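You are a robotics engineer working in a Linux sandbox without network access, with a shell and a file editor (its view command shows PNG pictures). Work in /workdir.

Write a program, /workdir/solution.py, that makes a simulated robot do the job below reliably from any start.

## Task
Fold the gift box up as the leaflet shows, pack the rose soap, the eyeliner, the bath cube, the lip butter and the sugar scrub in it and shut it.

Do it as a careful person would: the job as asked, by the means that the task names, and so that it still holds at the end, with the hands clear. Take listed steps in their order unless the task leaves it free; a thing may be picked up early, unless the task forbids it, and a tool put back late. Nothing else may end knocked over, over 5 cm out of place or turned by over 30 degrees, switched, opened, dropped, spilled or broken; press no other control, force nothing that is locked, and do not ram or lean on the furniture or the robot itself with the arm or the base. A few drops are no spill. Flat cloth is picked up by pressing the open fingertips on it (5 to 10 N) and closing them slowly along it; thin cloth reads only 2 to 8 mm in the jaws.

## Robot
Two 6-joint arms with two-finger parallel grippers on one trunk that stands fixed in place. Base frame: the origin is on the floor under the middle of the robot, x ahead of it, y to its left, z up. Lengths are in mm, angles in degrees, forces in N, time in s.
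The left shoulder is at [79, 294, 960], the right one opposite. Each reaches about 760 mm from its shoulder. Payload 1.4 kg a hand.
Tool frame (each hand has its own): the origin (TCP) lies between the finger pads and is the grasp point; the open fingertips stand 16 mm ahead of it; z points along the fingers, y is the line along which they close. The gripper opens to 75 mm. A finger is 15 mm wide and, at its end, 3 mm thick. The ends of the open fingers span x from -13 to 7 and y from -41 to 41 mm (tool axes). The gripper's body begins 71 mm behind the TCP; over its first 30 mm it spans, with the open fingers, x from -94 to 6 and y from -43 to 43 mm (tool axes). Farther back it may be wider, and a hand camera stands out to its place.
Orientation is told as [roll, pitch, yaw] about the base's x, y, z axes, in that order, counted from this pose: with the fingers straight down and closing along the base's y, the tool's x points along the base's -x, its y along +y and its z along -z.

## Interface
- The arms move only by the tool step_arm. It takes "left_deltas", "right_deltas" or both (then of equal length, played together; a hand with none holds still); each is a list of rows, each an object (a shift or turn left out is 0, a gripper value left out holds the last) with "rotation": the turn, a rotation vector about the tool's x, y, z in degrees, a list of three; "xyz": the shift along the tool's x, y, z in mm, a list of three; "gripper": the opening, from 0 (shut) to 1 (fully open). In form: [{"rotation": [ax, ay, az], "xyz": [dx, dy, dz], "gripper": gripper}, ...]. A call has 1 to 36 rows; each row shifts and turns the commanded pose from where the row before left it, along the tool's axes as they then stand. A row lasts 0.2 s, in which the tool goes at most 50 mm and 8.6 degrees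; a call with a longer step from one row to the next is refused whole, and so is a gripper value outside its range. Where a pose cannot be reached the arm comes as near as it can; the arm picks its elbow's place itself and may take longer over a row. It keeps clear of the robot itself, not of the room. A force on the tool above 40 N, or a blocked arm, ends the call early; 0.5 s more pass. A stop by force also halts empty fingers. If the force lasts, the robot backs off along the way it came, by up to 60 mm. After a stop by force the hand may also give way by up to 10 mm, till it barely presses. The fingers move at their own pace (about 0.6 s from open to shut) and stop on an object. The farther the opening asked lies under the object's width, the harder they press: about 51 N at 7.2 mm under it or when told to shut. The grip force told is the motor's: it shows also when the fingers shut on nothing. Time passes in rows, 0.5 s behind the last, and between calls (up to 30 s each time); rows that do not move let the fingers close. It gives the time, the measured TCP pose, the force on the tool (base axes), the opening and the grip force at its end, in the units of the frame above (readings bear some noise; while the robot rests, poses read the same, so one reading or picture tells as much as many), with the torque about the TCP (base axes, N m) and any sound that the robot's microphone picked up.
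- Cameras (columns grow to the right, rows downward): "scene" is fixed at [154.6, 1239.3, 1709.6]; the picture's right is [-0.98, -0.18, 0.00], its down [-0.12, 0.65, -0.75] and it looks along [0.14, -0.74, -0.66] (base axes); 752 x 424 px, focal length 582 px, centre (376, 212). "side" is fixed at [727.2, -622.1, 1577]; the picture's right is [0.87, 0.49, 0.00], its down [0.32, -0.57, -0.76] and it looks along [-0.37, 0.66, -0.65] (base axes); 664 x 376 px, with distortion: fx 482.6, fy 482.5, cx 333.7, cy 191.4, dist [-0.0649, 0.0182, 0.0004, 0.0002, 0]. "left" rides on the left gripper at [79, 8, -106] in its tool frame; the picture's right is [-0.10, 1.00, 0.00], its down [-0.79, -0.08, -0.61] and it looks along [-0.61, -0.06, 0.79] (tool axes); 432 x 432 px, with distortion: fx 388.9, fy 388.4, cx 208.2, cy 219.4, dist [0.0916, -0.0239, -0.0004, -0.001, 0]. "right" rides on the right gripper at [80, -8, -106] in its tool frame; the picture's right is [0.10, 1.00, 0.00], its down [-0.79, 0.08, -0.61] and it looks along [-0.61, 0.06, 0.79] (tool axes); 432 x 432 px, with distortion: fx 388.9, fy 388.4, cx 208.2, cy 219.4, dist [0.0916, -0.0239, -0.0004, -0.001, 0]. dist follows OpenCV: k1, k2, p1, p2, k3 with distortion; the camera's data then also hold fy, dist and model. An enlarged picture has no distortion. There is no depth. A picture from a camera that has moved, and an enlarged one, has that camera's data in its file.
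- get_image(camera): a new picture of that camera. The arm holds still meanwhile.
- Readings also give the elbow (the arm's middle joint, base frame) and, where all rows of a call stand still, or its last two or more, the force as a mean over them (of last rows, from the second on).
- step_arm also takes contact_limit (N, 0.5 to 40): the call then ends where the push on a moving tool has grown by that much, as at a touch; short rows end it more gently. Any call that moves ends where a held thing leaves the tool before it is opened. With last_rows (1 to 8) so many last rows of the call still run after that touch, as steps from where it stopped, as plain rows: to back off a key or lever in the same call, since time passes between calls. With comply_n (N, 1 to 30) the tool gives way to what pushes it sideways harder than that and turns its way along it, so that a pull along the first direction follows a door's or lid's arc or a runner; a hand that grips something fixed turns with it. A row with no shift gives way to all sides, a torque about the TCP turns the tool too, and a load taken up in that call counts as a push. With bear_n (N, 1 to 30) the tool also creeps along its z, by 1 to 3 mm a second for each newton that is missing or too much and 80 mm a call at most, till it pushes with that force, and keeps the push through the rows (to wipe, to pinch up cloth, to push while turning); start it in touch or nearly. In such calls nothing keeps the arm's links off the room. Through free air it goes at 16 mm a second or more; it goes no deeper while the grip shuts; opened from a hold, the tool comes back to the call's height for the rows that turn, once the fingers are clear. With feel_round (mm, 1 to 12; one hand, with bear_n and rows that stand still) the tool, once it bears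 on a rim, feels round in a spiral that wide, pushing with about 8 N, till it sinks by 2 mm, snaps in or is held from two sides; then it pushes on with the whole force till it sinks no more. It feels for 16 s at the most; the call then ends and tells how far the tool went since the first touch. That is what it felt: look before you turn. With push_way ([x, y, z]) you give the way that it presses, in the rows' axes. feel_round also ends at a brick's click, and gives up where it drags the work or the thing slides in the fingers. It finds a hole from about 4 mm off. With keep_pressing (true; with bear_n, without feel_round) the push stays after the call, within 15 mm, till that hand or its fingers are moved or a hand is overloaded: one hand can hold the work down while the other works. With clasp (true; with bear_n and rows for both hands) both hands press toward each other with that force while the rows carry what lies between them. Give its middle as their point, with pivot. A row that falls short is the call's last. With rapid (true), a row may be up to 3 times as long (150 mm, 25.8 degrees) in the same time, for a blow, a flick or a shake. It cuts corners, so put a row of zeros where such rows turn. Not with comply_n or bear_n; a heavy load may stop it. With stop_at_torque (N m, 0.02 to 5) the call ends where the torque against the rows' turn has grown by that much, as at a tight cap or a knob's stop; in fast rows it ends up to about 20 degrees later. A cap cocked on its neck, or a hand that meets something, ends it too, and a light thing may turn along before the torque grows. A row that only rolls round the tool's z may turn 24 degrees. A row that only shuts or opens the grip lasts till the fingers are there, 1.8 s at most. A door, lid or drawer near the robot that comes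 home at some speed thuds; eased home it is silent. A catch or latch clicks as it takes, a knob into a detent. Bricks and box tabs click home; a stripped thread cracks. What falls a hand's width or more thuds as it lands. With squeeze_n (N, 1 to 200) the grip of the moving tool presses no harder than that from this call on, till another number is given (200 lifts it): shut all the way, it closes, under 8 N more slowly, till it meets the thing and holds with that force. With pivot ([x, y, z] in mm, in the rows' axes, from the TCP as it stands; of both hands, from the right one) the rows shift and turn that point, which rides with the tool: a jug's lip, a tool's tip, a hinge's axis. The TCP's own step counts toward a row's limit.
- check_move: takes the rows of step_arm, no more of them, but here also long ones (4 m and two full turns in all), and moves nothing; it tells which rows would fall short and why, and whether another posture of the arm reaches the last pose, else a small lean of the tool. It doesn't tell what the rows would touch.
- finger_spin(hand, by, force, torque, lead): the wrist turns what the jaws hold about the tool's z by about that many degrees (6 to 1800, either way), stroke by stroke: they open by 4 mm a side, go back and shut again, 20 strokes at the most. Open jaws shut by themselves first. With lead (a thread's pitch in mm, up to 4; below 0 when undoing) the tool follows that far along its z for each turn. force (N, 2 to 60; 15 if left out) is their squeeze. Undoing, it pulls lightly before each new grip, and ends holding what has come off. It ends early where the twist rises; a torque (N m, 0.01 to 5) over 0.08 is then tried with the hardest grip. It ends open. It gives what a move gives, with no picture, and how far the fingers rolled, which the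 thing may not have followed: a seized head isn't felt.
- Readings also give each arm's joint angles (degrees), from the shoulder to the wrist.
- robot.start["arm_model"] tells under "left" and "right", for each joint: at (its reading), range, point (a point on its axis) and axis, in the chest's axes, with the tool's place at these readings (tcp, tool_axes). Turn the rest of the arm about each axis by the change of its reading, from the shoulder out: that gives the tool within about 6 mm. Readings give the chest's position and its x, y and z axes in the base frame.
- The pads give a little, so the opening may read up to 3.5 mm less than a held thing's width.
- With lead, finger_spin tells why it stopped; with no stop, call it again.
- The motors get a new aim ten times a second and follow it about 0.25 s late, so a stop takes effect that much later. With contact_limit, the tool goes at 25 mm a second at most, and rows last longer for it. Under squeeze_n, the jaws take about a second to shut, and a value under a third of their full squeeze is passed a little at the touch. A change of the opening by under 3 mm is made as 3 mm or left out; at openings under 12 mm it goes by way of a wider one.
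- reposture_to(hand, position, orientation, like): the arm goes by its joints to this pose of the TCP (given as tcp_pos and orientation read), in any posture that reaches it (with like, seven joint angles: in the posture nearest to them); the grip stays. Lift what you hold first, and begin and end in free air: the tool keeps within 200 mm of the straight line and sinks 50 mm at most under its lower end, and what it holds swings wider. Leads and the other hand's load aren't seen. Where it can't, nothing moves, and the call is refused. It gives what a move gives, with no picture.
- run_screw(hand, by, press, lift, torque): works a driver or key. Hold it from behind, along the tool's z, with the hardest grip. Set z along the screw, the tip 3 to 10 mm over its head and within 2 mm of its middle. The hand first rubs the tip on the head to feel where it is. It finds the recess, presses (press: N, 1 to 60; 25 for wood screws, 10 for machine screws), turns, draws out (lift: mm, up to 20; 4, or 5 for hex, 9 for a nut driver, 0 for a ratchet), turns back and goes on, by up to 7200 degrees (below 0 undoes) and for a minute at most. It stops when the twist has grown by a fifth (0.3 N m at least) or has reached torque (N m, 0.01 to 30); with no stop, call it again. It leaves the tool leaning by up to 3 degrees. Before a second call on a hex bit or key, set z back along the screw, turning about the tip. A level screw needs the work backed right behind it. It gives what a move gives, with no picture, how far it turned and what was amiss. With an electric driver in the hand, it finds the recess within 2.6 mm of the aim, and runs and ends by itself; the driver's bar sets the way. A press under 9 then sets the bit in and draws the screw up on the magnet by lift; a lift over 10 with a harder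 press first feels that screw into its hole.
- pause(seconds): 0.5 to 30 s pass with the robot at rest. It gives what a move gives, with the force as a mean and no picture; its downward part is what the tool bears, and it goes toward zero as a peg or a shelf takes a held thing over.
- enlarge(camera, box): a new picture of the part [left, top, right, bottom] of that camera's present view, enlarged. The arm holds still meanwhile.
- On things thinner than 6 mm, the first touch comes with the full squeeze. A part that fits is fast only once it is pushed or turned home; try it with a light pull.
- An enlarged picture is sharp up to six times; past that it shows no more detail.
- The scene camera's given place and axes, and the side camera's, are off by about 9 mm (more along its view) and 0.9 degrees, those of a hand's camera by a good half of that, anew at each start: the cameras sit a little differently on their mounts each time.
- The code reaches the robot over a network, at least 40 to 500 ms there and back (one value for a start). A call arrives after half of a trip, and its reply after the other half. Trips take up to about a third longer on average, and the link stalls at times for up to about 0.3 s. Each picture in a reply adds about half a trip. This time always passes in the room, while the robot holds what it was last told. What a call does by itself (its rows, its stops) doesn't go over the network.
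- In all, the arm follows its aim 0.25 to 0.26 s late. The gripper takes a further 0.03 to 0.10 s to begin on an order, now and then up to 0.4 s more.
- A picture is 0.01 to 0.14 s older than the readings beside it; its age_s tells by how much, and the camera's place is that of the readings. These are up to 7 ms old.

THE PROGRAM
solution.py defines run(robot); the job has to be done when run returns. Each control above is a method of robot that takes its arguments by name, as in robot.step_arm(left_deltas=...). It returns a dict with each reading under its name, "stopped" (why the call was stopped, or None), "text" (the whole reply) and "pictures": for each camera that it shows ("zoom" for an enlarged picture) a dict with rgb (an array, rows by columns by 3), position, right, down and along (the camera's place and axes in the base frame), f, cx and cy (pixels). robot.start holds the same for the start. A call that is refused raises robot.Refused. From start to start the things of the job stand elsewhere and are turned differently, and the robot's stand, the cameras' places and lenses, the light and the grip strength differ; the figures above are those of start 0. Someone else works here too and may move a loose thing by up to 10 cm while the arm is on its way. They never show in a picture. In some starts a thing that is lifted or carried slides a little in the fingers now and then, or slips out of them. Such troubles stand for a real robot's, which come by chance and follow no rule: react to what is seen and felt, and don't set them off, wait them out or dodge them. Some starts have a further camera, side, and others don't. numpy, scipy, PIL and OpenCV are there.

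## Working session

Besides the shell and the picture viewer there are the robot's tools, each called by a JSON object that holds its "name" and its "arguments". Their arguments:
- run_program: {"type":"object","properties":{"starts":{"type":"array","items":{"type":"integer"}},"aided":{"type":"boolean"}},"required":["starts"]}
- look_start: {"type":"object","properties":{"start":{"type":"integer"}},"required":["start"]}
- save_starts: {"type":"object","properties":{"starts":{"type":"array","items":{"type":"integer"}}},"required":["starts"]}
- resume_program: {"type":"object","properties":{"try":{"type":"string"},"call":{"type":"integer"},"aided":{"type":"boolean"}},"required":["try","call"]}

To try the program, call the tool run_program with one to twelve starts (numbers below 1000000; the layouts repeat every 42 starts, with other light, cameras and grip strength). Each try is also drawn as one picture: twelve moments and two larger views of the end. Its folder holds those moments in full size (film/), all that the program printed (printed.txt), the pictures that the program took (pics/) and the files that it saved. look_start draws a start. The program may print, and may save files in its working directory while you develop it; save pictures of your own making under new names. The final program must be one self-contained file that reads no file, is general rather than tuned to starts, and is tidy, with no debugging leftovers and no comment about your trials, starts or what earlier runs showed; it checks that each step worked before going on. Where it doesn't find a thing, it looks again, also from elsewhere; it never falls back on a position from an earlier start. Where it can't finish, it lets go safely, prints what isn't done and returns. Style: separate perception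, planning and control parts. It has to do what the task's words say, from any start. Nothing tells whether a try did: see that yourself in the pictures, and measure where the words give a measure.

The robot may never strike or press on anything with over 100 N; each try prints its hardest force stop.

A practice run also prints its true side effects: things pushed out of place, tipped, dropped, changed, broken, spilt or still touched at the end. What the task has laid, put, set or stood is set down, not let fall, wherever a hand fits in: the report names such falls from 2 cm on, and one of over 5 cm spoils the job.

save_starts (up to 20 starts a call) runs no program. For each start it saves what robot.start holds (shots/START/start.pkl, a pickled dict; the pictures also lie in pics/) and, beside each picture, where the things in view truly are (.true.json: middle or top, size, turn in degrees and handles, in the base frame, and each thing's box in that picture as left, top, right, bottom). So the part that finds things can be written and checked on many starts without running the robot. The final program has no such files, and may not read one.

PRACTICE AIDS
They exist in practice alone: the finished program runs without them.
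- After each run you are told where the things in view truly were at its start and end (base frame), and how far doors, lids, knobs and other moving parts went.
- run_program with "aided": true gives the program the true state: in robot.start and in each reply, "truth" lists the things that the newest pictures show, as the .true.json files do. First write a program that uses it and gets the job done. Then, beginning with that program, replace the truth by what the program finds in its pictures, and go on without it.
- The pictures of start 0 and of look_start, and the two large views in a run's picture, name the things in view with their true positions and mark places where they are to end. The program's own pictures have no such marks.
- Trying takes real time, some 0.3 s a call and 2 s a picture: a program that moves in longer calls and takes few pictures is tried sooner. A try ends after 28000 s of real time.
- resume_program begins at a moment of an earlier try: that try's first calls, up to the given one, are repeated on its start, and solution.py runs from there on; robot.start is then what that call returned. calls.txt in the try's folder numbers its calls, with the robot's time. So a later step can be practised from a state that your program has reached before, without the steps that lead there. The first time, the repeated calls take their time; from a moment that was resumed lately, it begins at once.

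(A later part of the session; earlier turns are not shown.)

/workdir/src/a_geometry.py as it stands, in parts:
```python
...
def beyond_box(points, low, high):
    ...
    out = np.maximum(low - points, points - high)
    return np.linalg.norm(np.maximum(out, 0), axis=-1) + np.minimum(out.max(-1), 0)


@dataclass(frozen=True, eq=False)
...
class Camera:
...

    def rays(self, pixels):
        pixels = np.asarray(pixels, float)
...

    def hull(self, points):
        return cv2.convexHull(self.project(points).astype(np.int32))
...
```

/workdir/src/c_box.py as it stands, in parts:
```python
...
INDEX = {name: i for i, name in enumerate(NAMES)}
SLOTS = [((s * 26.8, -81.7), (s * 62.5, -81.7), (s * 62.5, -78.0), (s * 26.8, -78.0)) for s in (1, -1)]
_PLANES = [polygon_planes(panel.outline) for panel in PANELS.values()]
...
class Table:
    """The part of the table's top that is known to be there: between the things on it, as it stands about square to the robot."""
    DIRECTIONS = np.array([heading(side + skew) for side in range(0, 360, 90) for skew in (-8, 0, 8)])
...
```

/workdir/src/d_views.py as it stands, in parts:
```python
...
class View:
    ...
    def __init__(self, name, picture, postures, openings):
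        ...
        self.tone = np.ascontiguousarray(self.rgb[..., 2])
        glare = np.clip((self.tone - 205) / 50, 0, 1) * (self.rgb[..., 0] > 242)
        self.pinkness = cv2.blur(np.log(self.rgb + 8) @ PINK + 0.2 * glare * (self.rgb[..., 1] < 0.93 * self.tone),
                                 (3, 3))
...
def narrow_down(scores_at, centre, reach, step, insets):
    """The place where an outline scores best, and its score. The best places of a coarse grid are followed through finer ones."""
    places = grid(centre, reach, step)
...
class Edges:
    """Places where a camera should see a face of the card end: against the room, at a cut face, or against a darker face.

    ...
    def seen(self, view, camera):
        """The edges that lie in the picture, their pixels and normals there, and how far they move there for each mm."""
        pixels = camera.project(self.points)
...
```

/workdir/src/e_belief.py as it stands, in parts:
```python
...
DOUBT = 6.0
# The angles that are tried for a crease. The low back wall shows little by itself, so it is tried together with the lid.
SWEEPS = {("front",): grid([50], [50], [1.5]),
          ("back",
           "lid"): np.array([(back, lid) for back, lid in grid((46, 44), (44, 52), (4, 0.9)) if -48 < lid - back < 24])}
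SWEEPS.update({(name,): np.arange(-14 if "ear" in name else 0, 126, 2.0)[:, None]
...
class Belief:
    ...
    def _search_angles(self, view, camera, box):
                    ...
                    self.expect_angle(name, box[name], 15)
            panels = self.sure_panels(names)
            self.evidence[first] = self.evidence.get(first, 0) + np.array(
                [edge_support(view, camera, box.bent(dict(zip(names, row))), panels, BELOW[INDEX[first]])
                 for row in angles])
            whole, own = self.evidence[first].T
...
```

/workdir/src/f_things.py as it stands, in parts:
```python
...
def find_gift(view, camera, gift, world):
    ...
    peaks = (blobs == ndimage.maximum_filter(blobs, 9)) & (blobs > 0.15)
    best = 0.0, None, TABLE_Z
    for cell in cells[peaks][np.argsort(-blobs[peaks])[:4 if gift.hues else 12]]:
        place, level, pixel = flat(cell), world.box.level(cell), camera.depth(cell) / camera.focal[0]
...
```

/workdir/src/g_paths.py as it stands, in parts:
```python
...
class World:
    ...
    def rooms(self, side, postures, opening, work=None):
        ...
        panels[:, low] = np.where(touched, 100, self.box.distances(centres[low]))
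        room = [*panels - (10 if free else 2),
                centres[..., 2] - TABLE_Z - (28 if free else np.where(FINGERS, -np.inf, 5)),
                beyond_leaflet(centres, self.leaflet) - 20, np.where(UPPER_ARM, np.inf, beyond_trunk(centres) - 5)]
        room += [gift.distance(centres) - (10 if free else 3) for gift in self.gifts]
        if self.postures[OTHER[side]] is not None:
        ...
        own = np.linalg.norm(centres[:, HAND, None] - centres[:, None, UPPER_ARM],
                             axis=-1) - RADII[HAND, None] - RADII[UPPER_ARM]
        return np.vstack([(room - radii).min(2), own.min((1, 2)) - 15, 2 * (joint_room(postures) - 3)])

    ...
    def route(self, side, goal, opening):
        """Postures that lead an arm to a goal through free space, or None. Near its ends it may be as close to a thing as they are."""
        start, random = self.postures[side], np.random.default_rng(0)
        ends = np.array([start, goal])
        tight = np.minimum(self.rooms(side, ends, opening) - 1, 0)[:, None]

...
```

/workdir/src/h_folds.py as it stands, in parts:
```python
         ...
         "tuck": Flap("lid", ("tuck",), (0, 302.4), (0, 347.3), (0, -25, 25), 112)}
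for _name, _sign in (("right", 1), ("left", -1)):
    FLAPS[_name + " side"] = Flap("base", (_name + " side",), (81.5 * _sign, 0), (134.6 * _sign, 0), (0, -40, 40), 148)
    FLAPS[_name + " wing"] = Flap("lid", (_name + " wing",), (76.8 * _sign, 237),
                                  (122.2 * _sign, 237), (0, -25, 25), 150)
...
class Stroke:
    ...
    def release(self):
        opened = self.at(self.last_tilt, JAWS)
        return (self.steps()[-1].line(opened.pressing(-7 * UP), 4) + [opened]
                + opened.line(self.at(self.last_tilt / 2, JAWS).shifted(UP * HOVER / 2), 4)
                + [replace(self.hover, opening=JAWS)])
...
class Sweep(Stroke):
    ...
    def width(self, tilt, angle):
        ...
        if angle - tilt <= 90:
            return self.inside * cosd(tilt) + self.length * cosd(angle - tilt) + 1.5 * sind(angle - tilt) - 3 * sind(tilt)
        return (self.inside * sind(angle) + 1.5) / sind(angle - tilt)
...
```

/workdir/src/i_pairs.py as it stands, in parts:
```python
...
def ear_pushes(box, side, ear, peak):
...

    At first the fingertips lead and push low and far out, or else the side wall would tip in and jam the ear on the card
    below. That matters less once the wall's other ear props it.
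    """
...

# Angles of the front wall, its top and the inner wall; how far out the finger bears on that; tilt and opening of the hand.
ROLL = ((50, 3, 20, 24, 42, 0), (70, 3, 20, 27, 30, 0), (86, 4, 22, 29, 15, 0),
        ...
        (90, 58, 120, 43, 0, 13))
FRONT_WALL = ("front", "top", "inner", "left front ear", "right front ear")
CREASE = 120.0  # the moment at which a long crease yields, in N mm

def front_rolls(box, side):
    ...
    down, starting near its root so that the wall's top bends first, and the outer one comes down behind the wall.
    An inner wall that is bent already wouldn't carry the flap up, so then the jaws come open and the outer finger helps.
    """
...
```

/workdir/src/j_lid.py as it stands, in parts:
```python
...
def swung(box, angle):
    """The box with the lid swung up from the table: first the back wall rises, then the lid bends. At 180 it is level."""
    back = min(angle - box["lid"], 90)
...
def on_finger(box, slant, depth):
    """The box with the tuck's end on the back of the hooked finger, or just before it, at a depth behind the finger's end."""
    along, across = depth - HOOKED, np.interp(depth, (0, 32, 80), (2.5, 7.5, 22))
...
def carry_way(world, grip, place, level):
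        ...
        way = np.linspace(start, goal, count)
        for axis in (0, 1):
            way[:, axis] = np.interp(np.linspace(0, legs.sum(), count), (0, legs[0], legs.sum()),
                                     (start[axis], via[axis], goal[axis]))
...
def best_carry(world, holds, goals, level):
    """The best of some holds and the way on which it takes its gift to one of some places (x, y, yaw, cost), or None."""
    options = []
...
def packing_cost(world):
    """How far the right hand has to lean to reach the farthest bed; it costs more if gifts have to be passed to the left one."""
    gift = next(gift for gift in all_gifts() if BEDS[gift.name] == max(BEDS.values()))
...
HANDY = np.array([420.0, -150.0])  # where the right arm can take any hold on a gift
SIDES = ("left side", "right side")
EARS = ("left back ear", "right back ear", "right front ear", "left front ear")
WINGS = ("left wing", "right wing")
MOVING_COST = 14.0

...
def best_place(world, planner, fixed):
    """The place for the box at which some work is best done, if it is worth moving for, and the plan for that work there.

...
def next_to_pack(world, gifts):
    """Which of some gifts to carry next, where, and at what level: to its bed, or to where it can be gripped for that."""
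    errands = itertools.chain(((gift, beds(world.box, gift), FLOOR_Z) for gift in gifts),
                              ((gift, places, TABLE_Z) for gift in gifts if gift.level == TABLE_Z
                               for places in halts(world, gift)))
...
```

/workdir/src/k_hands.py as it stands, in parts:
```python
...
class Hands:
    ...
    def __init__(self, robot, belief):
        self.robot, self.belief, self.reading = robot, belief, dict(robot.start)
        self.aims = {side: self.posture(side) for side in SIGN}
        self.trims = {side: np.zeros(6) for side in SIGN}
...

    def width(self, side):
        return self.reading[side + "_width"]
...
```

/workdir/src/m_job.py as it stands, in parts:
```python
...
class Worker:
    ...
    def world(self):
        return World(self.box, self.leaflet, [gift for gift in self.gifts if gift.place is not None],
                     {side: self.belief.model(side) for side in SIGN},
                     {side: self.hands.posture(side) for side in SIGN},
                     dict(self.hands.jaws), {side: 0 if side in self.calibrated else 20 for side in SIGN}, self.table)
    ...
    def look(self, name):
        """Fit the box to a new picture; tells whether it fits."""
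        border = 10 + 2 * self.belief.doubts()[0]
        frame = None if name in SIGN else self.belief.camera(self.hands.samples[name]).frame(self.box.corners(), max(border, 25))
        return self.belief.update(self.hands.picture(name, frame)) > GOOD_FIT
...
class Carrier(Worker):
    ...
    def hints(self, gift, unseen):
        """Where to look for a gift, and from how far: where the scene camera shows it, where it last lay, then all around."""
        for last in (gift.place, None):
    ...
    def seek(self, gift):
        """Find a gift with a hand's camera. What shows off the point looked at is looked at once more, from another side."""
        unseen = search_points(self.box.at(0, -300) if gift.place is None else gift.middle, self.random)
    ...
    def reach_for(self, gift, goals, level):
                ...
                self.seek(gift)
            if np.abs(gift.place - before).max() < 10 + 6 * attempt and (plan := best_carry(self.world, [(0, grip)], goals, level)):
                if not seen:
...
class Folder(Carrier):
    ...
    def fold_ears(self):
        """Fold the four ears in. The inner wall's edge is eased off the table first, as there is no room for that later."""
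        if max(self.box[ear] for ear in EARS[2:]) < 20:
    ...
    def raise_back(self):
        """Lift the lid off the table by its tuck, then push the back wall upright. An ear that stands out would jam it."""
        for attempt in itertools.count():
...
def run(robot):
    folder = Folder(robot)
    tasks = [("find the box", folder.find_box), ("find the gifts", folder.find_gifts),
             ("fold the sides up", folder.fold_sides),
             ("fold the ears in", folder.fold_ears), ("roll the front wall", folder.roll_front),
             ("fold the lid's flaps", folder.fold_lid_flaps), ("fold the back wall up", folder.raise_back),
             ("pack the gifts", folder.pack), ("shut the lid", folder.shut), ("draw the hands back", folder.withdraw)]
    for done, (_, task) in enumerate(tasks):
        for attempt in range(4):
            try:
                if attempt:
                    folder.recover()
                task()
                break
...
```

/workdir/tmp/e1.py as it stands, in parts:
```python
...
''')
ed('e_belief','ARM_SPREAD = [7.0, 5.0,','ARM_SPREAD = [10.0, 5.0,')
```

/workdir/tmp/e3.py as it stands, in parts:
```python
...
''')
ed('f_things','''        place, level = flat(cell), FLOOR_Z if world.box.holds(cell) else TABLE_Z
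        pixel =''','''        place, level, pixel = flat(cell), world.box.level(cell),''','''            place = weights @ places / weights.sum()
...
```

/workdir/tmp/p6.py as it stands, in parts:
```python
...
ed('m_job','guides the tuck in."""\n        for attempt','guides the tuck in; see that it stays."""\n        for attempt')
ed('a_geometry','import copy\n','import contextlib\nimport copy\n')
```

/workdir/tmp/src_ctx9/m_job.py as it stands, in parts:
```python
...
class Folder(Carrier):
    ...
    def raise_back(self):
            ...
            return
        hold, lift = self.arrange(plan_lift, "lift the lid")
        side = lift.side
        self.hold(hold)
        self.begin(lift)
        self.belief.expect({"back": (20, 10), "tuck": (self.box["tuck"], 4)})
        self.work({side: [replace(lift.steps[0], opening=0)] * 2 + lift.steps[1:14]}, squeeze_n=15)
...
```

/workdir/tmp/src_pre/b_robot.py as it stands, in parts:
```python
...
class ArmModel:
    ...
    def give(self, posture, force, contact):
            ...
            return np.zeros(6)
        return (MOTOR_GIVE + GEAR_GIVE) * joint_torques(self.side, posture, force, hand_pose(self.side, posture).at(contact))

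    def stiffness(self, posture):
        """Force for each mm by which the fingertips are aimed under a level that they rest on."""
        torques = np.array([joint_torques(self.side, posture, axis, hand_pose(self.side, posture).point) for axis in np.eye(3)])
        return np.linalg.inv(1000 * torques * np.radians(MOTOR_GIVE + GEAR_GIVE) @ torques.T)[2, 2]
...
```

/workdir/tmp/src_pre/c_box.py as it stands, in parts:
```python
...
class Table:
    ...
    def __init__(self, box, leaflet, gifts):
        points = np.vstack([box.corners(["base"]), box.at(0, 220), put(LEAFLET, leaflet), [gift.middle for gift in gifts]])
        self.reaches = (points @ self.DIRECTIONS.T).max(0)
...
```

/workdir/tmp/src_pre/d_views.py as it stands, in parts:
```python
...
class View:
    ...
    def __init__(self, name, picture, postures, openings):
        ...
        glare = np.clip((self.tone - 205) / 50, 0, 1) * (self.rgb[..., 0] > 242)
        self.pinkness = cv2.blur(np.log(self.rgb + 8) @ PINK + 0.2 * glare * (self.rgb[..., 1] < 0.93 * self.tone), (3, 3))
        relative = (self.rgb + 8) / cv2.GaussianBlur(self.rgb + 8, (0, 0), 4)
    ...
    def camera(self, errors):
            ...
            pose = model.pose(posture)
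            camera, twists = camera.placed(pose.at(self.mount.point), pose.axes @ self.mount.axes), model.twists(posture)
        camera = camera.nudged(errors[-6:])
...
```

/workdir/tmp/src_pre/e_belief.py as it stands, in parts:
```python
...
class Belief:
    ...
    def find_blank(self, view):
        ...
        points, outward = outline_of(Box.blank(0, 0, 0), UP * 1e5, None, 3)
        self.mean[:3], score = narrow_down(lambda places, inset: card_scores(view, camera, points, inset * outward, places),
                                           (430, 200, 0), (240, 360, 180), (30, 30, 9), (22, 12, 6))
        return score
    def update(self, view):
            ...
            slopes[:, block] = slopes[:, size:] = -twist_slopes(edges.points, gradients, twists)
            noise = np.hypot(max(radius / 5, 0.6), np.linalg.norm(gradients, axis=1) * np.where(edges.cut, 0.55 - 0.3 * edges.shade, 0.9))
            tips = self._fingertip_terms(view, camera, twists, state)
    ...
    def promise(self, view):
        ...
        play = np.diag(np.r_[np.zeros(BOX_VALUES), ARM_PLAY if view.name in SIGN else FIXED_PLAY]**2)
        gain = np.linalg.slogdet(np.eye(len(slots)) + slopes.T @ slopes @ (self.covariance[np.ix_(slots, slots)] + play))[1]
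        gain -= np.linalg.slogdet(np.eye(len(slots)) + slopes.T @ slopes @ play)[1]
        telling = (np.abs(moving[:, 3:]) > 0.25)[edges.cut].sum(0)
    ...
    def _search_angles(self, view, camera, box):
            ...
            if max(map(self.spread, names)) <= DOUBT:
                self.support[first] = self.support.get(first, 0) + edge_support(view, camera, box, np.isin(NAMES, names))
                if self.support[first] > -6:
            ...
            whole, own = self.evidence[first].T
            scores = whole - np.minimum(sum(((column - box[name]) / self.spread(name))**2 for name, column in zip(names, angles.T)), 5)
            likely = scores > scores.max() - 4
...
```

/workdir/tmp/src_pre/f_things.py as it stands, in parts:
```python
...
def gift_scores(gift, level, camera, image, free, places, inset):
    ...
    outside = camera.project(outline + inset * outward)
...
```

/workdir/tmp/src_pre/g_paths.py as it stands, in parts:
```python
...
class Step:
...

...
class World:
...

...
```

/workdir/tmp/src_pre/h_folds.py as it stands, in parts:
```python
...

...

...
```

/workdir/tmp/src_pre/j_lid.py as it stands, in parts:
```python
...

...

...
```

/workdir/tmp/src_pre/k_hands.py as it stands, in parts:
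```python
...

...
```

```bash
cd /workdir && rm -rf src && cp -r tmp/src_pre src && python3 - <<'EOF'
import sys;sys.path.insert(0,'tmp')
from ed import *
between('a_geometry','    def rays','    def hull','')
ed('b_robot','''        return (MOTOR_GIVE + GEAR_GIVE) * joint_torques(self.side, posture, force, hand_pose(self.side, posture).at(contact))''',
'''        point = hand_pose(self.side, posture).at(contact)
        return (MOTOR_GIVE + GEAR_GIVE) * joint_torques(self.side, posture, force, point)''',
'''        torques = np.array([joint_torques(self.side, posture, axis, hand_pose(self.side, posture).point) for axis in np.eye(3)])''',
'''        point = hand_pose(self.side, posture).point
        torques = np.array([joint_torques(self.side, posture, axis, point) for axis in np.eye(3)])''')
ed('c_box','''"""The part of the table's top that is known to be there: between the things on it, as it stands about square to the robot."""''',
'''"""The part of the table that is known to be there: between the things on it, about square to the robot."""''',
'''        points = np.vstack([box.corners(["base"]), box.at(0, 220), put(LEAFLET, leaflet), [gift.middle for gift in gifts]])''',
'''        middles = [gift.middle for gift in gifts]
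        points = np.vstack([box.corners(["base"]), box.at(0, 220), put(LEAFLET, leaflet), middles])''')
ed('d_views','''their pixels and normals there, and how far they move there for each mm.''','''their pixels and normals there, and their shift there for each mm.''',
'''"""The place where an outline scores best, and its score. The best places of a coarse grid are followed through finer ones."""''',
'''"""Where an outline scores best, and its score. The best places of a coarse grid are followed through finer ones."""''',
'''"""Places where a camera should see a face of the card end: against the room, at a cut face, or against a darker face.''',
'''"""Where a camera should see a face of the card end: against the room, at a cut face, or against a darker face.''',
'''* (self.rgb[..., 0] > 242)
''','''* (self.rgb[..., 0] > 242) * (self.rgb[..., 1] < 0.93 * self.tone)
''','0.2 * glare * (self.rgb[..., 1] < 0.93 * self.tone), (3, 3))','0.2 * glare, (3, 3))',
'''            camera, twists = camera.placed(pose.at(self.mount.point), pose.axes @ self.mount.axes), model.twists(posture)''',
'''            camera = camera.placed(pose.at(self.mount.point), pose.axes @ self.mount.axes)
            twists = model.twists(posture)''')
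ed('e_belief','so it is tried together with the lid.','so it is tried with the lid.',
'''SWEEPS = {("front",): grid([50], [50], [1.5]),
          ("back", "lid"): np.array([(back, lid) for back, lid in grid((46, 44), (44, 52), (4, 0.9)) if -48 < lid - back < 24])}''',
'''SWEEPS = {("front",): grid([50], [50], [1.5]),
          ("back", "lid"): np.array([(back, lid) for back, lid in grid((46, 44), (44, 52), (4, 0.9))
                                     if -48 < lid - back < 24])}''',
'''        self.mean[:3], score = narrow_down(lambda places, inset: card_scores(view, camera, points, inset * outward, places),
                                           (430, 200, 0), (240, 360, 180), (30, 30, 9), (22, 12, 6))''',
'''        place, score = narrow_down(lambda places, inset: card_scores(view, camera, points, inset * outward, places),
                                   (430, 200, 0), (240, 360, 180), (30, 30, 9), (22, 12, 6))
        self.mean[:3] = place''',
'''            noise = np.hypot(max(radius / 5, 0.6), np.linalg.norm(gradients, axis=1) * np.where(edges.cut, 0.55 - 0.3 * edges.shade, 0.9))''',
'''            blur = np.where(edges.cut, 0.55 - 0.3 * edges.shade, 0.9)
            noise = np.hypot(max(radius / 5, 0.6), np.linalg.norm(gradients, axis=1) * blur)''',
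'''        gain = np.linalg.slogdet(np.eye(len(slots)) + slopes.T @ slopes @ (self.covariance[np.ix_(slots, slots)] + play))[1]
''','''        covariance = self.covariance[np.ix_(slots, slots)]
        gain = np.linalg.slogdet(np.eye(len(slots)) + slopes.T @ slopes @ (covariance + play))[1]
''',
'''                self.support[first] = self.support.get(first, 0) + edge_support(view, camera, box, np.isin(NAMES, names))''',
'''                support = edge_support(view, camera, box, np.isin(NAMES, names))
                self.support[first] = self.support.get(first, 0) + support''',
'''            panels = self.sure_panels(names)
            self.evidence[first] = self.evidence.get(first, 0) + np.array(
                [edge_support(view, camera, box.bent(dict(zip(names, row))), panels, BELOW[INDEX[first]]) for row in angles])
''','''            panels, states = self.sure_panels(names), [box.bent(dict(zip(names, row))) for row in angles]
            supports = np.array([edge_support(view, camera, state, panels, BELOW[INDEX[first]]) for state in states])
            self.evidence[first] = self.evidence.get(first, 0) + supports
''',
'''            scores = whole - np.minimum(sum(((column - box[name]) / self.spread(name))**2 for name, column in zip(names, angles.T)), 5)''',
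'''            surprise = sum(((column - box[name]) / self.spread(name))**2 for name, column in zip(names, angles.T))
            scores = whole - np.minimum(surprise, 5)''')
ed('f_things','''    changes = np.array([sample_image(image, camera.project(rim - inset * outward)) for rim in (top, outline)]) - sample_image(image, outside)''',
'''    inside = camera.project(np.array([top, outline]) - inset * outward)
    changes = sample_image(image, inside) - sample_image(image, outside)''',
'''        for inset, reach, step, sweep, turning in ((4, 0.45 * gift.size[0], 4, 90, 10), (2.5, 6, 2, 12, 4), (1.8, 2.1, 0.7, 4, 1)):''',
'''        for inset, reach, step, sweep, turning in stages:''',
'''    best = 0.0, None, TABLE_Z
''','''    stages = (4, 0.45 * gift.size[0], 4, 90, 10), (2.5, 6, 2, 12, 4), (1.8, 2.1, 0.7, 4, 1)
    best = 0.0, None, TABLE_Z
''')
ed('g_paths','''"""Postures that lead an arm to a goal through free space, or None. Near its ends it may be as close to a thing as they are."""''',
'''"""Postures that lead an arm to a goal through free space, or None.

        Near its ends the way may be as close to a thing as they are.
        """''',
'''        return Step(self.pose.toward(other.pose, share), *[(1 - share) * getattr(self, name) + share * getattr(other, name)
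                                                           for name in ("opening", "force", "contact")])''',
'''        pairs = (self.opening, other.opening), (self.force, other.force), (self.contact, other.contact)
        return Step(self.pose.toward(other.pose, share), *[(1 - share) * a + share * b for a, b in pairs])''',
'''        room = [*panels - (10 if free else 2), centres[..., 2] - TABLE_Z - (28 if free else np.where(FINGERS, -np.inf, 5)),
                beyond_leaflet(centres, self.leaflet) - 20, np.where(UPPER_ARM, np.inf, beyond_trunk(centres) - 5)]''',
'''        room = [*panels - (10 if free else 2),
                centres[..., 2] - TABLE_Z - (28 if free else np.where(FINGERS, -np.inf, 5)),
                beyond_leaflet(centres, self.leaflet) - 20,
                np.where(UPPER_ARM, np.inf, beyond_trunk(centres) - 5)]''',
'''axis=-1) - RADII[HAND, None] - RADII[UPPER_ARM]
''','''axis=-1)
        own -= RADII[HAND, None] + RADII[UPPER_ARM]
''',
'''        return min(self.clearance(side, postures, openings, work).min(), trunk.min() - 10, 2 * joint_room(aims).min() - 2,
                   *[32 - self.table.beyond(step.pose.at(step.contact)) for step in steps if step.force[2] < -8])''',
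'''        table = [32 - self.table.beyond(step.pose.at(step.contact)) for step in steps if step.force[2] < -8]
        things = self.clearance(side, postures, openings, work)
        return min(things.min(), trunk.min() - 10, 2 * joint_room(aims).min() - 2, *table)''')
ed('h_folds','''            return self.inside * cosd(tilt) + self.length * cosd(angle - tilt) + 1.5 * sind(angle - tilt) - 3 * sind(tilt)''',
'''            edge = self.inside * cosd(tilt) + self.length * cosd(angle - tilt)
            return edge + 1.5 * sind(angle - tilt) - 3 * sind(tilt)''',
'''for _name, _sign in (("right", 1), ("left", -1)):
    FLAPS[_name + " side"] = Flap("base", (_name + " side",), (81.5 * _sign, 0), (134.6 * _sign, 0), (0, -40, 40), 148)
    FLAPS[_name + " wing"] = Flap("lid", (_name + " wing",), (76.8 * _sign, 237), (122.2 * _sign, 237), (0, -25, 25), 150)''',
'''for _side, _wing, _sign in zip(SIDES, WINGS, (-1, 1)):
    FLAPS[_side] = Flap("base", (_side,), (81.5 * _sign, 0), (134.6 * _sign, 0), (0, -40, 40), 148)
    FLAPS[_wing] = Flap("lid", (_wing,), (76.8 * _sign, 237), (122.2 * _sign, 237), (0, -25, 25), 150)''',
'''        return Step(Pose.placing(contact, anchor, hand_axes(self.outward, tilt, self.lean, self.flip)), width, -load * UP, contact)''',
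'''        axes = hand_axes(self.outward, tilt, self.lean, self.flip)
        return Step(Pose.placing(contact, anchor, axes), width, -load * UP, contact)''',
'''        return (self.steps()[-1].line(opened.pressing(-7 * UP), 4) + [opened]
                + opened.line(self.at(self.last_tilt / 2, JAWS).shifted(UP * HOVER / 2), 4) + [replace(self.hover, opening=JAWS)])''',
'''        raised = self.at(self.last_tilt / 2, JAWS).shifted(UP * HOVER / 2)
        easing = self.steps()[-1].line(opened.pressing(-7 * UP), 4)
        return easing + [opened] + opened.line(raised, 4) + [replace(self.hover, opening=JAWS)]''',
'''        return way + [self.squeezed(tilt, self.span - 2) for tilt in (0, 4, 8, 13, *np.linspace(18, self.top, int(self.top / 7)))]''',
'''        tilts = 0, 4, 8, 13, *np.linspace(18, self.top, int(self.top / 7))
        return way + [self.squeezed(tilt, self.span - 2) for tilt in tilts]''',
'''        carried = tilts + np.degrees(np.arcsin(np.minimum(sind(self.angle) + self.inside * sind(tilts) / self.length, 0.8)))''',
'''        sines = np.minimum(sind(self.angle) + self.inside * sind(tilts) / self.length, 0.8)
        carried = tilts + np.degrees(np.arcsin(sines))''')
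grp='''SIDES = ("left side", "right side")
EARS = ("left back ear", "right back ear", "right front ear", "left front ear")
WINGS = ("left wing", "right wing")
'''
fw='''FRONT_WALL = ("front", "top", "inner", "left front ear", "right front ear")
'''
ed('j_lid',grp,'');ed('i_pairs',fw,'');ed('c_box','SLOTS = [',grp+fw+'SLOTS = [')
ed('i_pairs','''An inner wall that is bent already wouldn't carry the flap up, so then the jaws come open and the outer finger helps.''',
'''An inner wall that is bent already wouldn't carry the flap up: then the jaws come open and the outer finger helps.''',
'''the inner wall; how far out the finger bears on that; tilt and opening of the hand.''','''the inner wall; how far out the finger bears; tilt and opening of the hand.''',
'''    At first the fingertips lead and push low and far out, or else the side wall would tip in and jam the ear on the card
    below. That''','''    At first the fingertips lead and push low and far out, or else the side wall would tip in and jam the ear on the
    card below. That''',
'''            pairs += itertools.product(feasible(world.alone(OTHER[side]), [hold for hold in holds if hold.side != side], 200), found)
    for (hold_cost, hold, holding), (move_cost, move, moving) in sorted(pairs, key=lambda pair: pair[0][0] + pair[1][0]):''',
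'''            partners = feasible(world.alone(OTHER[side]), [hold for hold in holds if hold.side != side], 200)
            pairs += itertools.product(partners, found)
    pairs.sort(key=lambda pair: pair[0][0] + pair[1][0])
    for (hold_cost, hold, holding), (move_cost, move, moving) in pairs:''',
'''ROLL = ((50, 3, 20, 24, 42, 0), (70, 3, 20, 27, 30, 0), (86, 4, 22, 29, 15, 0), (89, 13, 38, 30, 10, 26), (87, 28, 42, 33, 8, 46),
        (85, 36, 56, 36, 5, 52), (85, 38, 75, 37, 0, 52), (86, 42, 92, 38, 0, 46), (88, 46, 106, 39, 0, 36), (89, 52, 116, 41, 0, 24),
        (90, 58, 120, 43, 0, 13))''','''ROLL = ((50, 3, 20, 24, 42, 0), (70, 3, 20, 27, 30, 0), (86, 4, 22, 29, 15, 0), (89, 13, 38, 30, 10, 26),
        (87, 28, 42, 33, 8, 46), (85, 36, 56, 36, 5, 52), (85, 38, 75, 37, 0, 52), (86, 42, 92, 38, 0, 46),
        (88, 46, 106, 39, 0, 36), (89, 52, 116, 41, 0, 24), (90, 58, 120, 43, 0, 13))''')
ed('j_lid','''"""The box with the tuck's end on the back of the hooked finger, or just before it, at a depth behind the finger's end."""''',
'''"""The box with the tuck's end on or just before the back of the hooked finger, at a depth behind its tip."""''',
'''is best done, if it is worth moving for, and the plan for that work there.''','''is best done, if it is worth moving for, and the plan for it there.''',
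'''"""The best of some holds and the way on which it takes its gift to one of some places (x, y, yaw, cost), or None."""''',
'''"""The best of some holds and its way with the gift to one of some places (x, y, yaw, cost); or None."""''',
'''"""How far the right hand has to lean to reach the farthest bed; it costs more if gifts have to be passed to the left one."""''',
'''"""How far the right hand has to lean for the farthest bed; more if gifts have to be passed to the left one."""''',
'''"""Which of some gifts to carry next, where, and at what level: to its bed, or to where it can be gripped for that."""''',
'''"""Which gift to carry next, where, and at what level: to its bed, or to where it can be gripped for that."""''',
'''"""The box with the lid swung up from the table: first the back wall rises, then the lid bends. At 180 it is level."""''',
'''"""The box with the lid swung up from the table (180: shut). First the back wall rises, then the lid bends."""''',
'''LID_CREASE, RIDGE = np.array([86.5, 54.5]), np.array([-78.0, 56.0])  # v and height; the ridge is the front wall's inner edge
HOOKED = 14.0
TUCKED, SHUT = 169.0, 182.0''','''LID_CREASE = np.array([86.5, 54.5])  # v and height
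RIDGE = np.array([-78.0, 56.0])  # v and height of the front wall's inner edge
HOOKED = 14.0  # how far a finger reaches over the ridge
TUCKED, SHUT = 169.0, 182.0  # swings of the lid''',
'''        for axis in (0, 1):
            way[:, axis] = np.interp(np.linspace(0, legs.sum(), count), (0, legs[0], legs.sum()), (start[axis], via[axis], goal[axis]))''',
'''        for axis, corners in enumerate(zip(start, via, goal)):
            way[:, axis] = np.interp(np.linspace(0, legs.sum(), count), (0, legs[0], legs.sum()), corners)''',
'''        if min(beyond_leaflet(centres - UP * radius, world.leaflet).min() - 15, box.distances(centres).min() - 4) < radius:''',
'''        leaflet = beyond_leaflet(centres - UP * radius, world.leaflet)
        if min(leaflet.min() - 15, box.distances(centres).min() - 4) < radius:''',
'''            cost = 0.5 * (abs(grip.lean) + grip.width + grip.offset - min(room, 10)) + abs(grip.skew) + 2 * abs(grip.tilt)
            found.append((cost + 0.03 * world.effort(side, world.posture(side, step)), grip))''',
'''            cost = 0.5 * (abs(grip.lean) + grip.width + grip.offset - min(room, 10))
            cost += abs(grip.skew) + 2 * abs(grip.tilt) + 0.03 * world.effort(side, world.posture(side, step))
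            found.append((cost, grip))''',
'''                    options.append((cost + extra + 0.03 * abs(turned), grip, free, np.r_[place[:2], grip.place[2] + turned]))''',
'''                    goal = np.r_[place[:2], grip.place[2] + turned]
                    options.append((cost + extra + 0.03 * abs(turned), grip, free, goal))''',
'''            steps = [Step(Pose(box.on(name, sign * 104, v), hand_axes(sign * box.axes[:, 0], box[name] - 90, lean, flip)), 0) for box in boxes]''',
'''            slanted = [hand_axes(sign * box.axes[:, 0], box[name] - 90, lean, flip) for box in boxes]
            steps = [Step(Pose(box.on(name, sign * 104, v), axes), 0) for box, axes in zip(boxes, slanted)]''',
'''    places = grid((440, -130, gift.place[2]), (240, 300, 0 if gift.round else gift.period / 3), (20, 20, gift.period / 3))''',
'''    turning = gift.period / 3
    places = grid((440, -130, gift.place[2]), (240, 300, 0 if gift.round else turning), (20, 20, turning))''',
'''    errands = itertools.chain(((gift, beds(world.box, gift), FLOOR_Z) for gift in gifts),
                              ((gift, places, TABLE_Z) for gift in gifts if gift.level == TABLE_Z for places in halts(world, gift)))''',
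'''    outside = [gift for gift in gifts if gift.level == TABLE_Z]
    errands = itertools.chain(((gift, beds(world.box, gift), FLOOR_Z) for gift in gifts),
                              ((gift, places, TABLE_Z) for gift in outside for places in halts(world, gift)))''')
ed('k_hands','''        return np.clip(posture + model.give(posture, step.force, step.contact) + self.trims[side], JOINT_LOW, JOINT_HIGH)''',
'''        aim = posture + model.give(posture, step.force, step.contact) + self.trims[side]
        return np.clip(aim, JOINT_LOW, JOINT_HIGH)''',
'''            reply = self._call("step_arm", **{side + "_deltas": rows[side][first:first + 36] for side in rows}, **options)''',
'''            deltas = {side + "_deltas": rows[side][first:first + 36] for side in rows}
            reply = self._call("step_arm", **deltas, **options)''',
'''        return View(name, picture, {side: self.posture(side) for side in SIGN}, {side: self.width(side) for side in SIGN})''',
'''        return View(name, picture, self.postures(), {side: self.width(side) for side in SIGN})''',
'''        self.aims = {side: self.posture(side) for side in SIGN}''','''        self.aims = self.postures()''',
'''    def width(self, side):''','''    def postures(self):
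        return {side: self.posture(side) for side in SIGN}

    def width(self, side):''')
ed('m_job','''            if np.abs(gift.place - before).max() < 10 + 6 * attempt and (plan := best_carry(self.world, [(0, grip)], goals, level)):''',
'''            unmoved = np.abs(gift.place - before).max() < 10 + 6 * attempt
            if unmoved and (plan := best_carry(self.world, [(0, grip)], goals, level)):''',
'''"""Where to look for a gift, and from how far: where the scene camera shows it, where it last lay, then all around."""''',
'''"""Where to look for a gift, and from how far: where the scene camera shows it, where it lay, then all over."""''',
'''"""Fold the four ears in. The inner wall's edge is eased off the table first, as there is no room for that later."""''',
'''"""Fold the ears in. The inner wall's edge is eased off the table first, as there is no room for it later."""''',
'''        border = 10 + 2 * self.belief.doubts()[0]
        frame = None if name in SIGN else self.belief.camera(self.hands.samples[name]).frame(self.box.corners(), max(border, 25))''',
'''        border = max(10 + 2 * self.belief.doubts()[0], 25)
        frame = None if name in SIGN else self.belief.camera(self.hands.samples[name]).frame(self.box.corners(), border)''',
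'''"""Find a gift with a hand's camera. What shows off the point looked at is looked at once more, from another side."""''',
'''"""Find a gift with a hand's camera. What shows off the point looked at gets a second look, from elsewhere."""''',
'''"""Lift the lid off the table by its tuck, then push the back wall upright. An ear that stands out would jam it."""''',
'''"""Lift the lid by its tuck, then push the back wall upright. An ear that stands out would jam it."""''',
'''        return World(self.box, self.leaflet, [gift for gift in self.gifts if gift.place is not None],
                     {side: self.belief.model(side) for side in SIGN}, {side: self.hands.posture(side) for side in SIGN},
                     dict(self.hands.jaws), {side: 0 if side in self.calibrated else 20 for side in SIGN}, self.table)''',
'''        hands, gifts = self.hands, [gift for gift in self.gifts if gift.place is not None]
        models = {side: self.belief.model(side) for side in SIGN}
        doubts = {side: 0 if side in self.calibrated else 20 for side in SIGN}
        return World(self.box, self.leaflet, gifts, models, hands.postures(), dict(hands.jaws), doubts, self.table)''',
'''            yield from ((point, NEAR_LOOK) for point in (place if score > FAINT_SIGHT else None, last) if point is not None)''',
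'''            if score > FAINT_SIGHT:
                yield place, NEAR_LOOK
            if last is not None:
                yield last, NEAR_LOOK''',
'''        if not (gift.set_down and hands.move(side, replace(grip, skew=0).lookout) and self.spot(gift, hands.picture(side))):''',
'''        above = gift.set_down and hands.move(side, replace(grip, skew=0).lookout)
        if not (above and self.spot(gift, hands.picture(side))):''',
'''        if hands.insist({side: stroke.press()}, squeeze_n=7) and hands.insist({side: stroke.steps()}, squeeze_n=stroke.squeeze):''',
'''        pressed = hands.insist({side: stroke.press()}, squeeze_n=7)
        if pressed and hands.insist({side: stroke.steps()}, squeeze_n=stroke.squeeze):''',
'''            opened = replace(here, opening=JAWS).shifted(UP * ((JAWS - here.opening) / 2 * abs(here.pose.axes[2, 1]) + 5))
            hands.insist({side: here.line(opened, 5) + opened.line(replace(stroke.hover, opening=JAWS), 6)}, squeeze_n=200)''',
'''            rise = (JAWS - here.opening) / 2 * abs(here.pose.axes[2, 1]) + 5
            opened, hover = (replace(step, opening=JAWS) for step in (here.shifted(UP * rise), stroke.hover))
            hands.insist({side: here.line(opened, 5) + opened.line(hover, 6)}, squeeze_n=200)''',
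'''                self.bend(*self.arrange(plan_lift, "lift the lid"), {"back": (20, 8), "lid": (4, 8), "tuck": (box["tuck"] - 3, 4)})
            else:
                self.bend(*self.arrange(plan_back, "push the back wall up"), {"back": (42, 8), "lid": (box["lid"] + 4, 10)})''',
'''                hold, lift = self.arrange(plan_lift, "lift the lid")
                self.bend(hold, lift, {"back": (20, 8), "lid": (4, 8), "tuck": (box["tuck"] - 3, 4)})
            else:
                hold, push = self.arrange(plan_back, "push the back wall up")
                self.bend(hold, push, {"back": (42, 8), "lid": (box["lid"] + 4, 10)})''')
between('m_job','    tasks = [(','    for done,','''    tasks = [("find the box", folder.find_box),
             ("find the gifts", folder.find_gifts),
             ("fold the sides up", folder.fold_sides),
             ("fold the ears in", folder.fold_ears),
             ("roll the front wall", folder.roll_front),
             ("fold the lid's flaps", folder.fold_lid_flaps),
             ("fold the back wall up", folder.raise_back),
             ("pack the gifts", folder.pack),
             ("shut the lid", folder.shut),
             ("draw the hands back", folder.withdraw)]
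''')
EOF
rm -rf tmp/src_mid; cp -r src tmp/src_mid; python3 tmp/wrapl.py; diff -r tmp/src_mid src | grep '^>' | cut -c3-
```

```text
        return np.vstack([self.origins[INDEX[name]] + PANELS[name].outline @ self.rotations[INDEX[name], :, :2].T
                          for name in names])
LEAFLET = np.array([TABLE_Z * UP + s * 203 * Y + h * 293 * LEAFLET_SLOPE
                    for s, h in ((-1, 0), (1, 0), (1, 1), (-1, 1))])
        aims = np.array([posture + model.give(posture, step.force, step.contact)
                         for posture, step in zip(postures, steps)])
    nets = [grid((450, -60, TABLE_Z + 10), (250, 300, 0), (step, 1.2 * step, 1)) + flat(random.uniform(-20, 20, 2))
            for step in (125, 50)]
        return [self.at(self.top + 4, self.start.opening, self.load),
                self.start.pressing(-self.load * UP), self.at(self.top, JAWS), self.hover]
    world, rolled = (replace(world, box=box.bent(dict(zip(FRONT_WALL, angles))))
                     for angles in ((0, 0, 20), ROLL[-1][:3]))
    boxes = [box.bent({"back": angle, "tuck": min(box["tuck"], max(110 - angle, box["tuck"] - 20))})
             for angle in angles]
        keys = np.r_[np.linspace((max(swing(box) - 8, 7), 130), (steep, 130), 12),
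                     np.linspace((steep, 130), (steep, 50), 6)[1:]]
        steps += [fingertip_at(b.on("back", u, 86.5 + 36, -CARD / 2), axes,
                               b.rotations[INDEX["back"], :, 2], b["back"] / 18) for b in walls]
        moves.append(Move(side, hover, steps, ("back", "lid", "tuck"),
                          0.8 * (60 - slant) + 0.1 * abs(u) + 0.3 * abs(lean), boxes, peak))
    rows = [(swung(box, angle), first, 0, 1)
            for angle in np.linspace(swing(box) - 8, swing(bending[0][0]), 25)] + bending
        steps = [astride(box, u, slant, lean, flip, 1.5 + min(drawn, 10)).shifted(UP * drawn)
                 for _, slant, drawn, _ in rows]
    return [replace(hold, steps=2 * hold.steps, boxes=[box, swung(box, 92)])
            for hold in holds_on(box, "right", spots, 20)]
BEDS = {"rose soap": (-28, 36), "eyeliner": (0, -48), "bath cube": (34, 36),
        "lip butter": (-30, -11), "sugar scrub": (29, -10)}
            moves.append(Move(side, steps[0].shifted(UP * 55), steps, (name,),
                              0.05 * abs(v - 20) + 0.3 * abs(lean), boxes))
        poses = [Pose.placing(contact, box.at(u, v, CARD), box.axes @ hand_axes(heading(yaw), 0, lean))
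                 for box in boxes]
        moves.append(Move(side, Step(poses[0], JAWS).shifted(UP * HOVER), steps,
                          lying, 0.2 * np.hypot(u, v - 60) + 0.4 * abs(lean), boxes))
    distances = [box.distances(listed * [1, 1, 0] + UP * (TABLE_Z + height)).min(0)
                 for box in boxes for height in (2, 20)]
    room = np.minimum(beyond_work(tops, boxes[::-3] + boxes[:1], spheres),
                      beyond_leaflet(tops, world.leaflet).min(1) - 10)
    shortfalls = np.maximum([70 - later, 45 - gaps, 35 - room, reach - 520,
                             290 - places[:, 0], world.table.beyond(places) + 10], 0)
                  if gift.distance(other.middle) < 110
                  and len(grips(world.without(other), gift)) > 2 * len(grips(world, gift))]
        places = [place for place in aside_places(world, gift, boxes, spheres)
                  if np.linalg.norm(place[:2] - gift.place[:2]) > 15]
            spheres = [centres for move in moves_of(plan, work)
                       for centres in world.spheres(move.side, move.key_steps())]
```

```bash
cd /workdir && cp tmp/log535.txt tmp/log535_old.txt && python3 dev2/mk.py all.py && (timeout 550 python3 tmp/fake.py 535 q &  timeout 550 python3 - <<'EOF'
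exec(open('/workdir/tmp/lib.py').read())
D=pickle.load(open('/workdir/runs/058_start80/dev.pkl','rb'));n=0
for r in D['views']:
    v=View(r['name'],{**r['meta'],'rgb':cv2.imdecode(r['png'],1)},r['postures'],r['openings']);B=Belief();B.mean=r['mean'].copy();B.covariance=r['cov'].copy()
    if 'share' in r:
        s=B.update(v)
        if abs(s-r['share'])>.01 or np.abs(B.mean-r['after']).max()>.3: print(r['call'],r['name'],'%.2f %.2f'%(s,r['share']),np.abs(B.mean-r['after']).max().round(1))
    elif n<8:
        n+=1;B.mask(v);g=[g for g in all_gifts() if g.name==r['gift']][0]
        print(find_gift(v,B.camera(v),g,World(B.box,r['leaflet'],[],{},{},{},{})),r['found'])
EOF
wait); diff <(grep "^PLAN\|^CARRY\|^END" tmp/log535.txt | sed 's/ [0-9]*s / /') <(grep "^PLAN\|^CARRY\|^END" tmp/log535_old.txt| sed 's/ [0-9]*s / /') | cut -c1-150 | head
```

```text
(np.float64(0.9991976419091224), array([ 412.1, -245.3,   -5. ]), 740.0) (np.float64(0.9991976419091224), array([ 412.1, -245.3,   -5. ]), 740.0)
(np.float64(0.9992544149855772), array([ 410.8, -242.3,   -8.4]), 740.0) (np.float64(0.9992544149855772), array([ 410.8, -242.3,   -8.4]), 740.0)
(np.float64(0.7842325929179785), array([409.4, -75.1, -75.8]), 740.0) (np.float64(0.7842325929179785), array([409.4, -75.1, -75.8]), 740.0)
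(np.float64(0.9895686011513074), array([408.7, -74.1, -71.8]), 740.0) (np.float64(0.9895686011513074), array([408.7, -74.1, -71.8]), 740.0)
(np.float64(0.9999007728199165), array([ 513.8, -101.5,    0. ]), 740.0) (np.float64(0.9999007728199165), array([ 513.8, -101.5,    0. ]), 740.0)
(np.float64(0.9999827256798743), array([512.9, -95.1,   0. ]), 740.0) (np.float64(0.9999827256798743), array([512.9, -95.1,   0. ]), 740.0)
(np.float64(0.9876305721700191), array([ 687.1, -269.1,    0. ]), 740.0) (np.float64(0.9876305721700191), array([ 687.1, -269.1,    0. ]), 740.0)
(np.float64(0.9999480085571606), array([ 688.8, -264.1,    0. ]), 740.0) (np.float64(0.9999480085571606), array([ 688.8, -264.1,    0. ]), 740.0)
561 left 0.64 0.65 3.7
687 left 0.90 0.90 0.8
```

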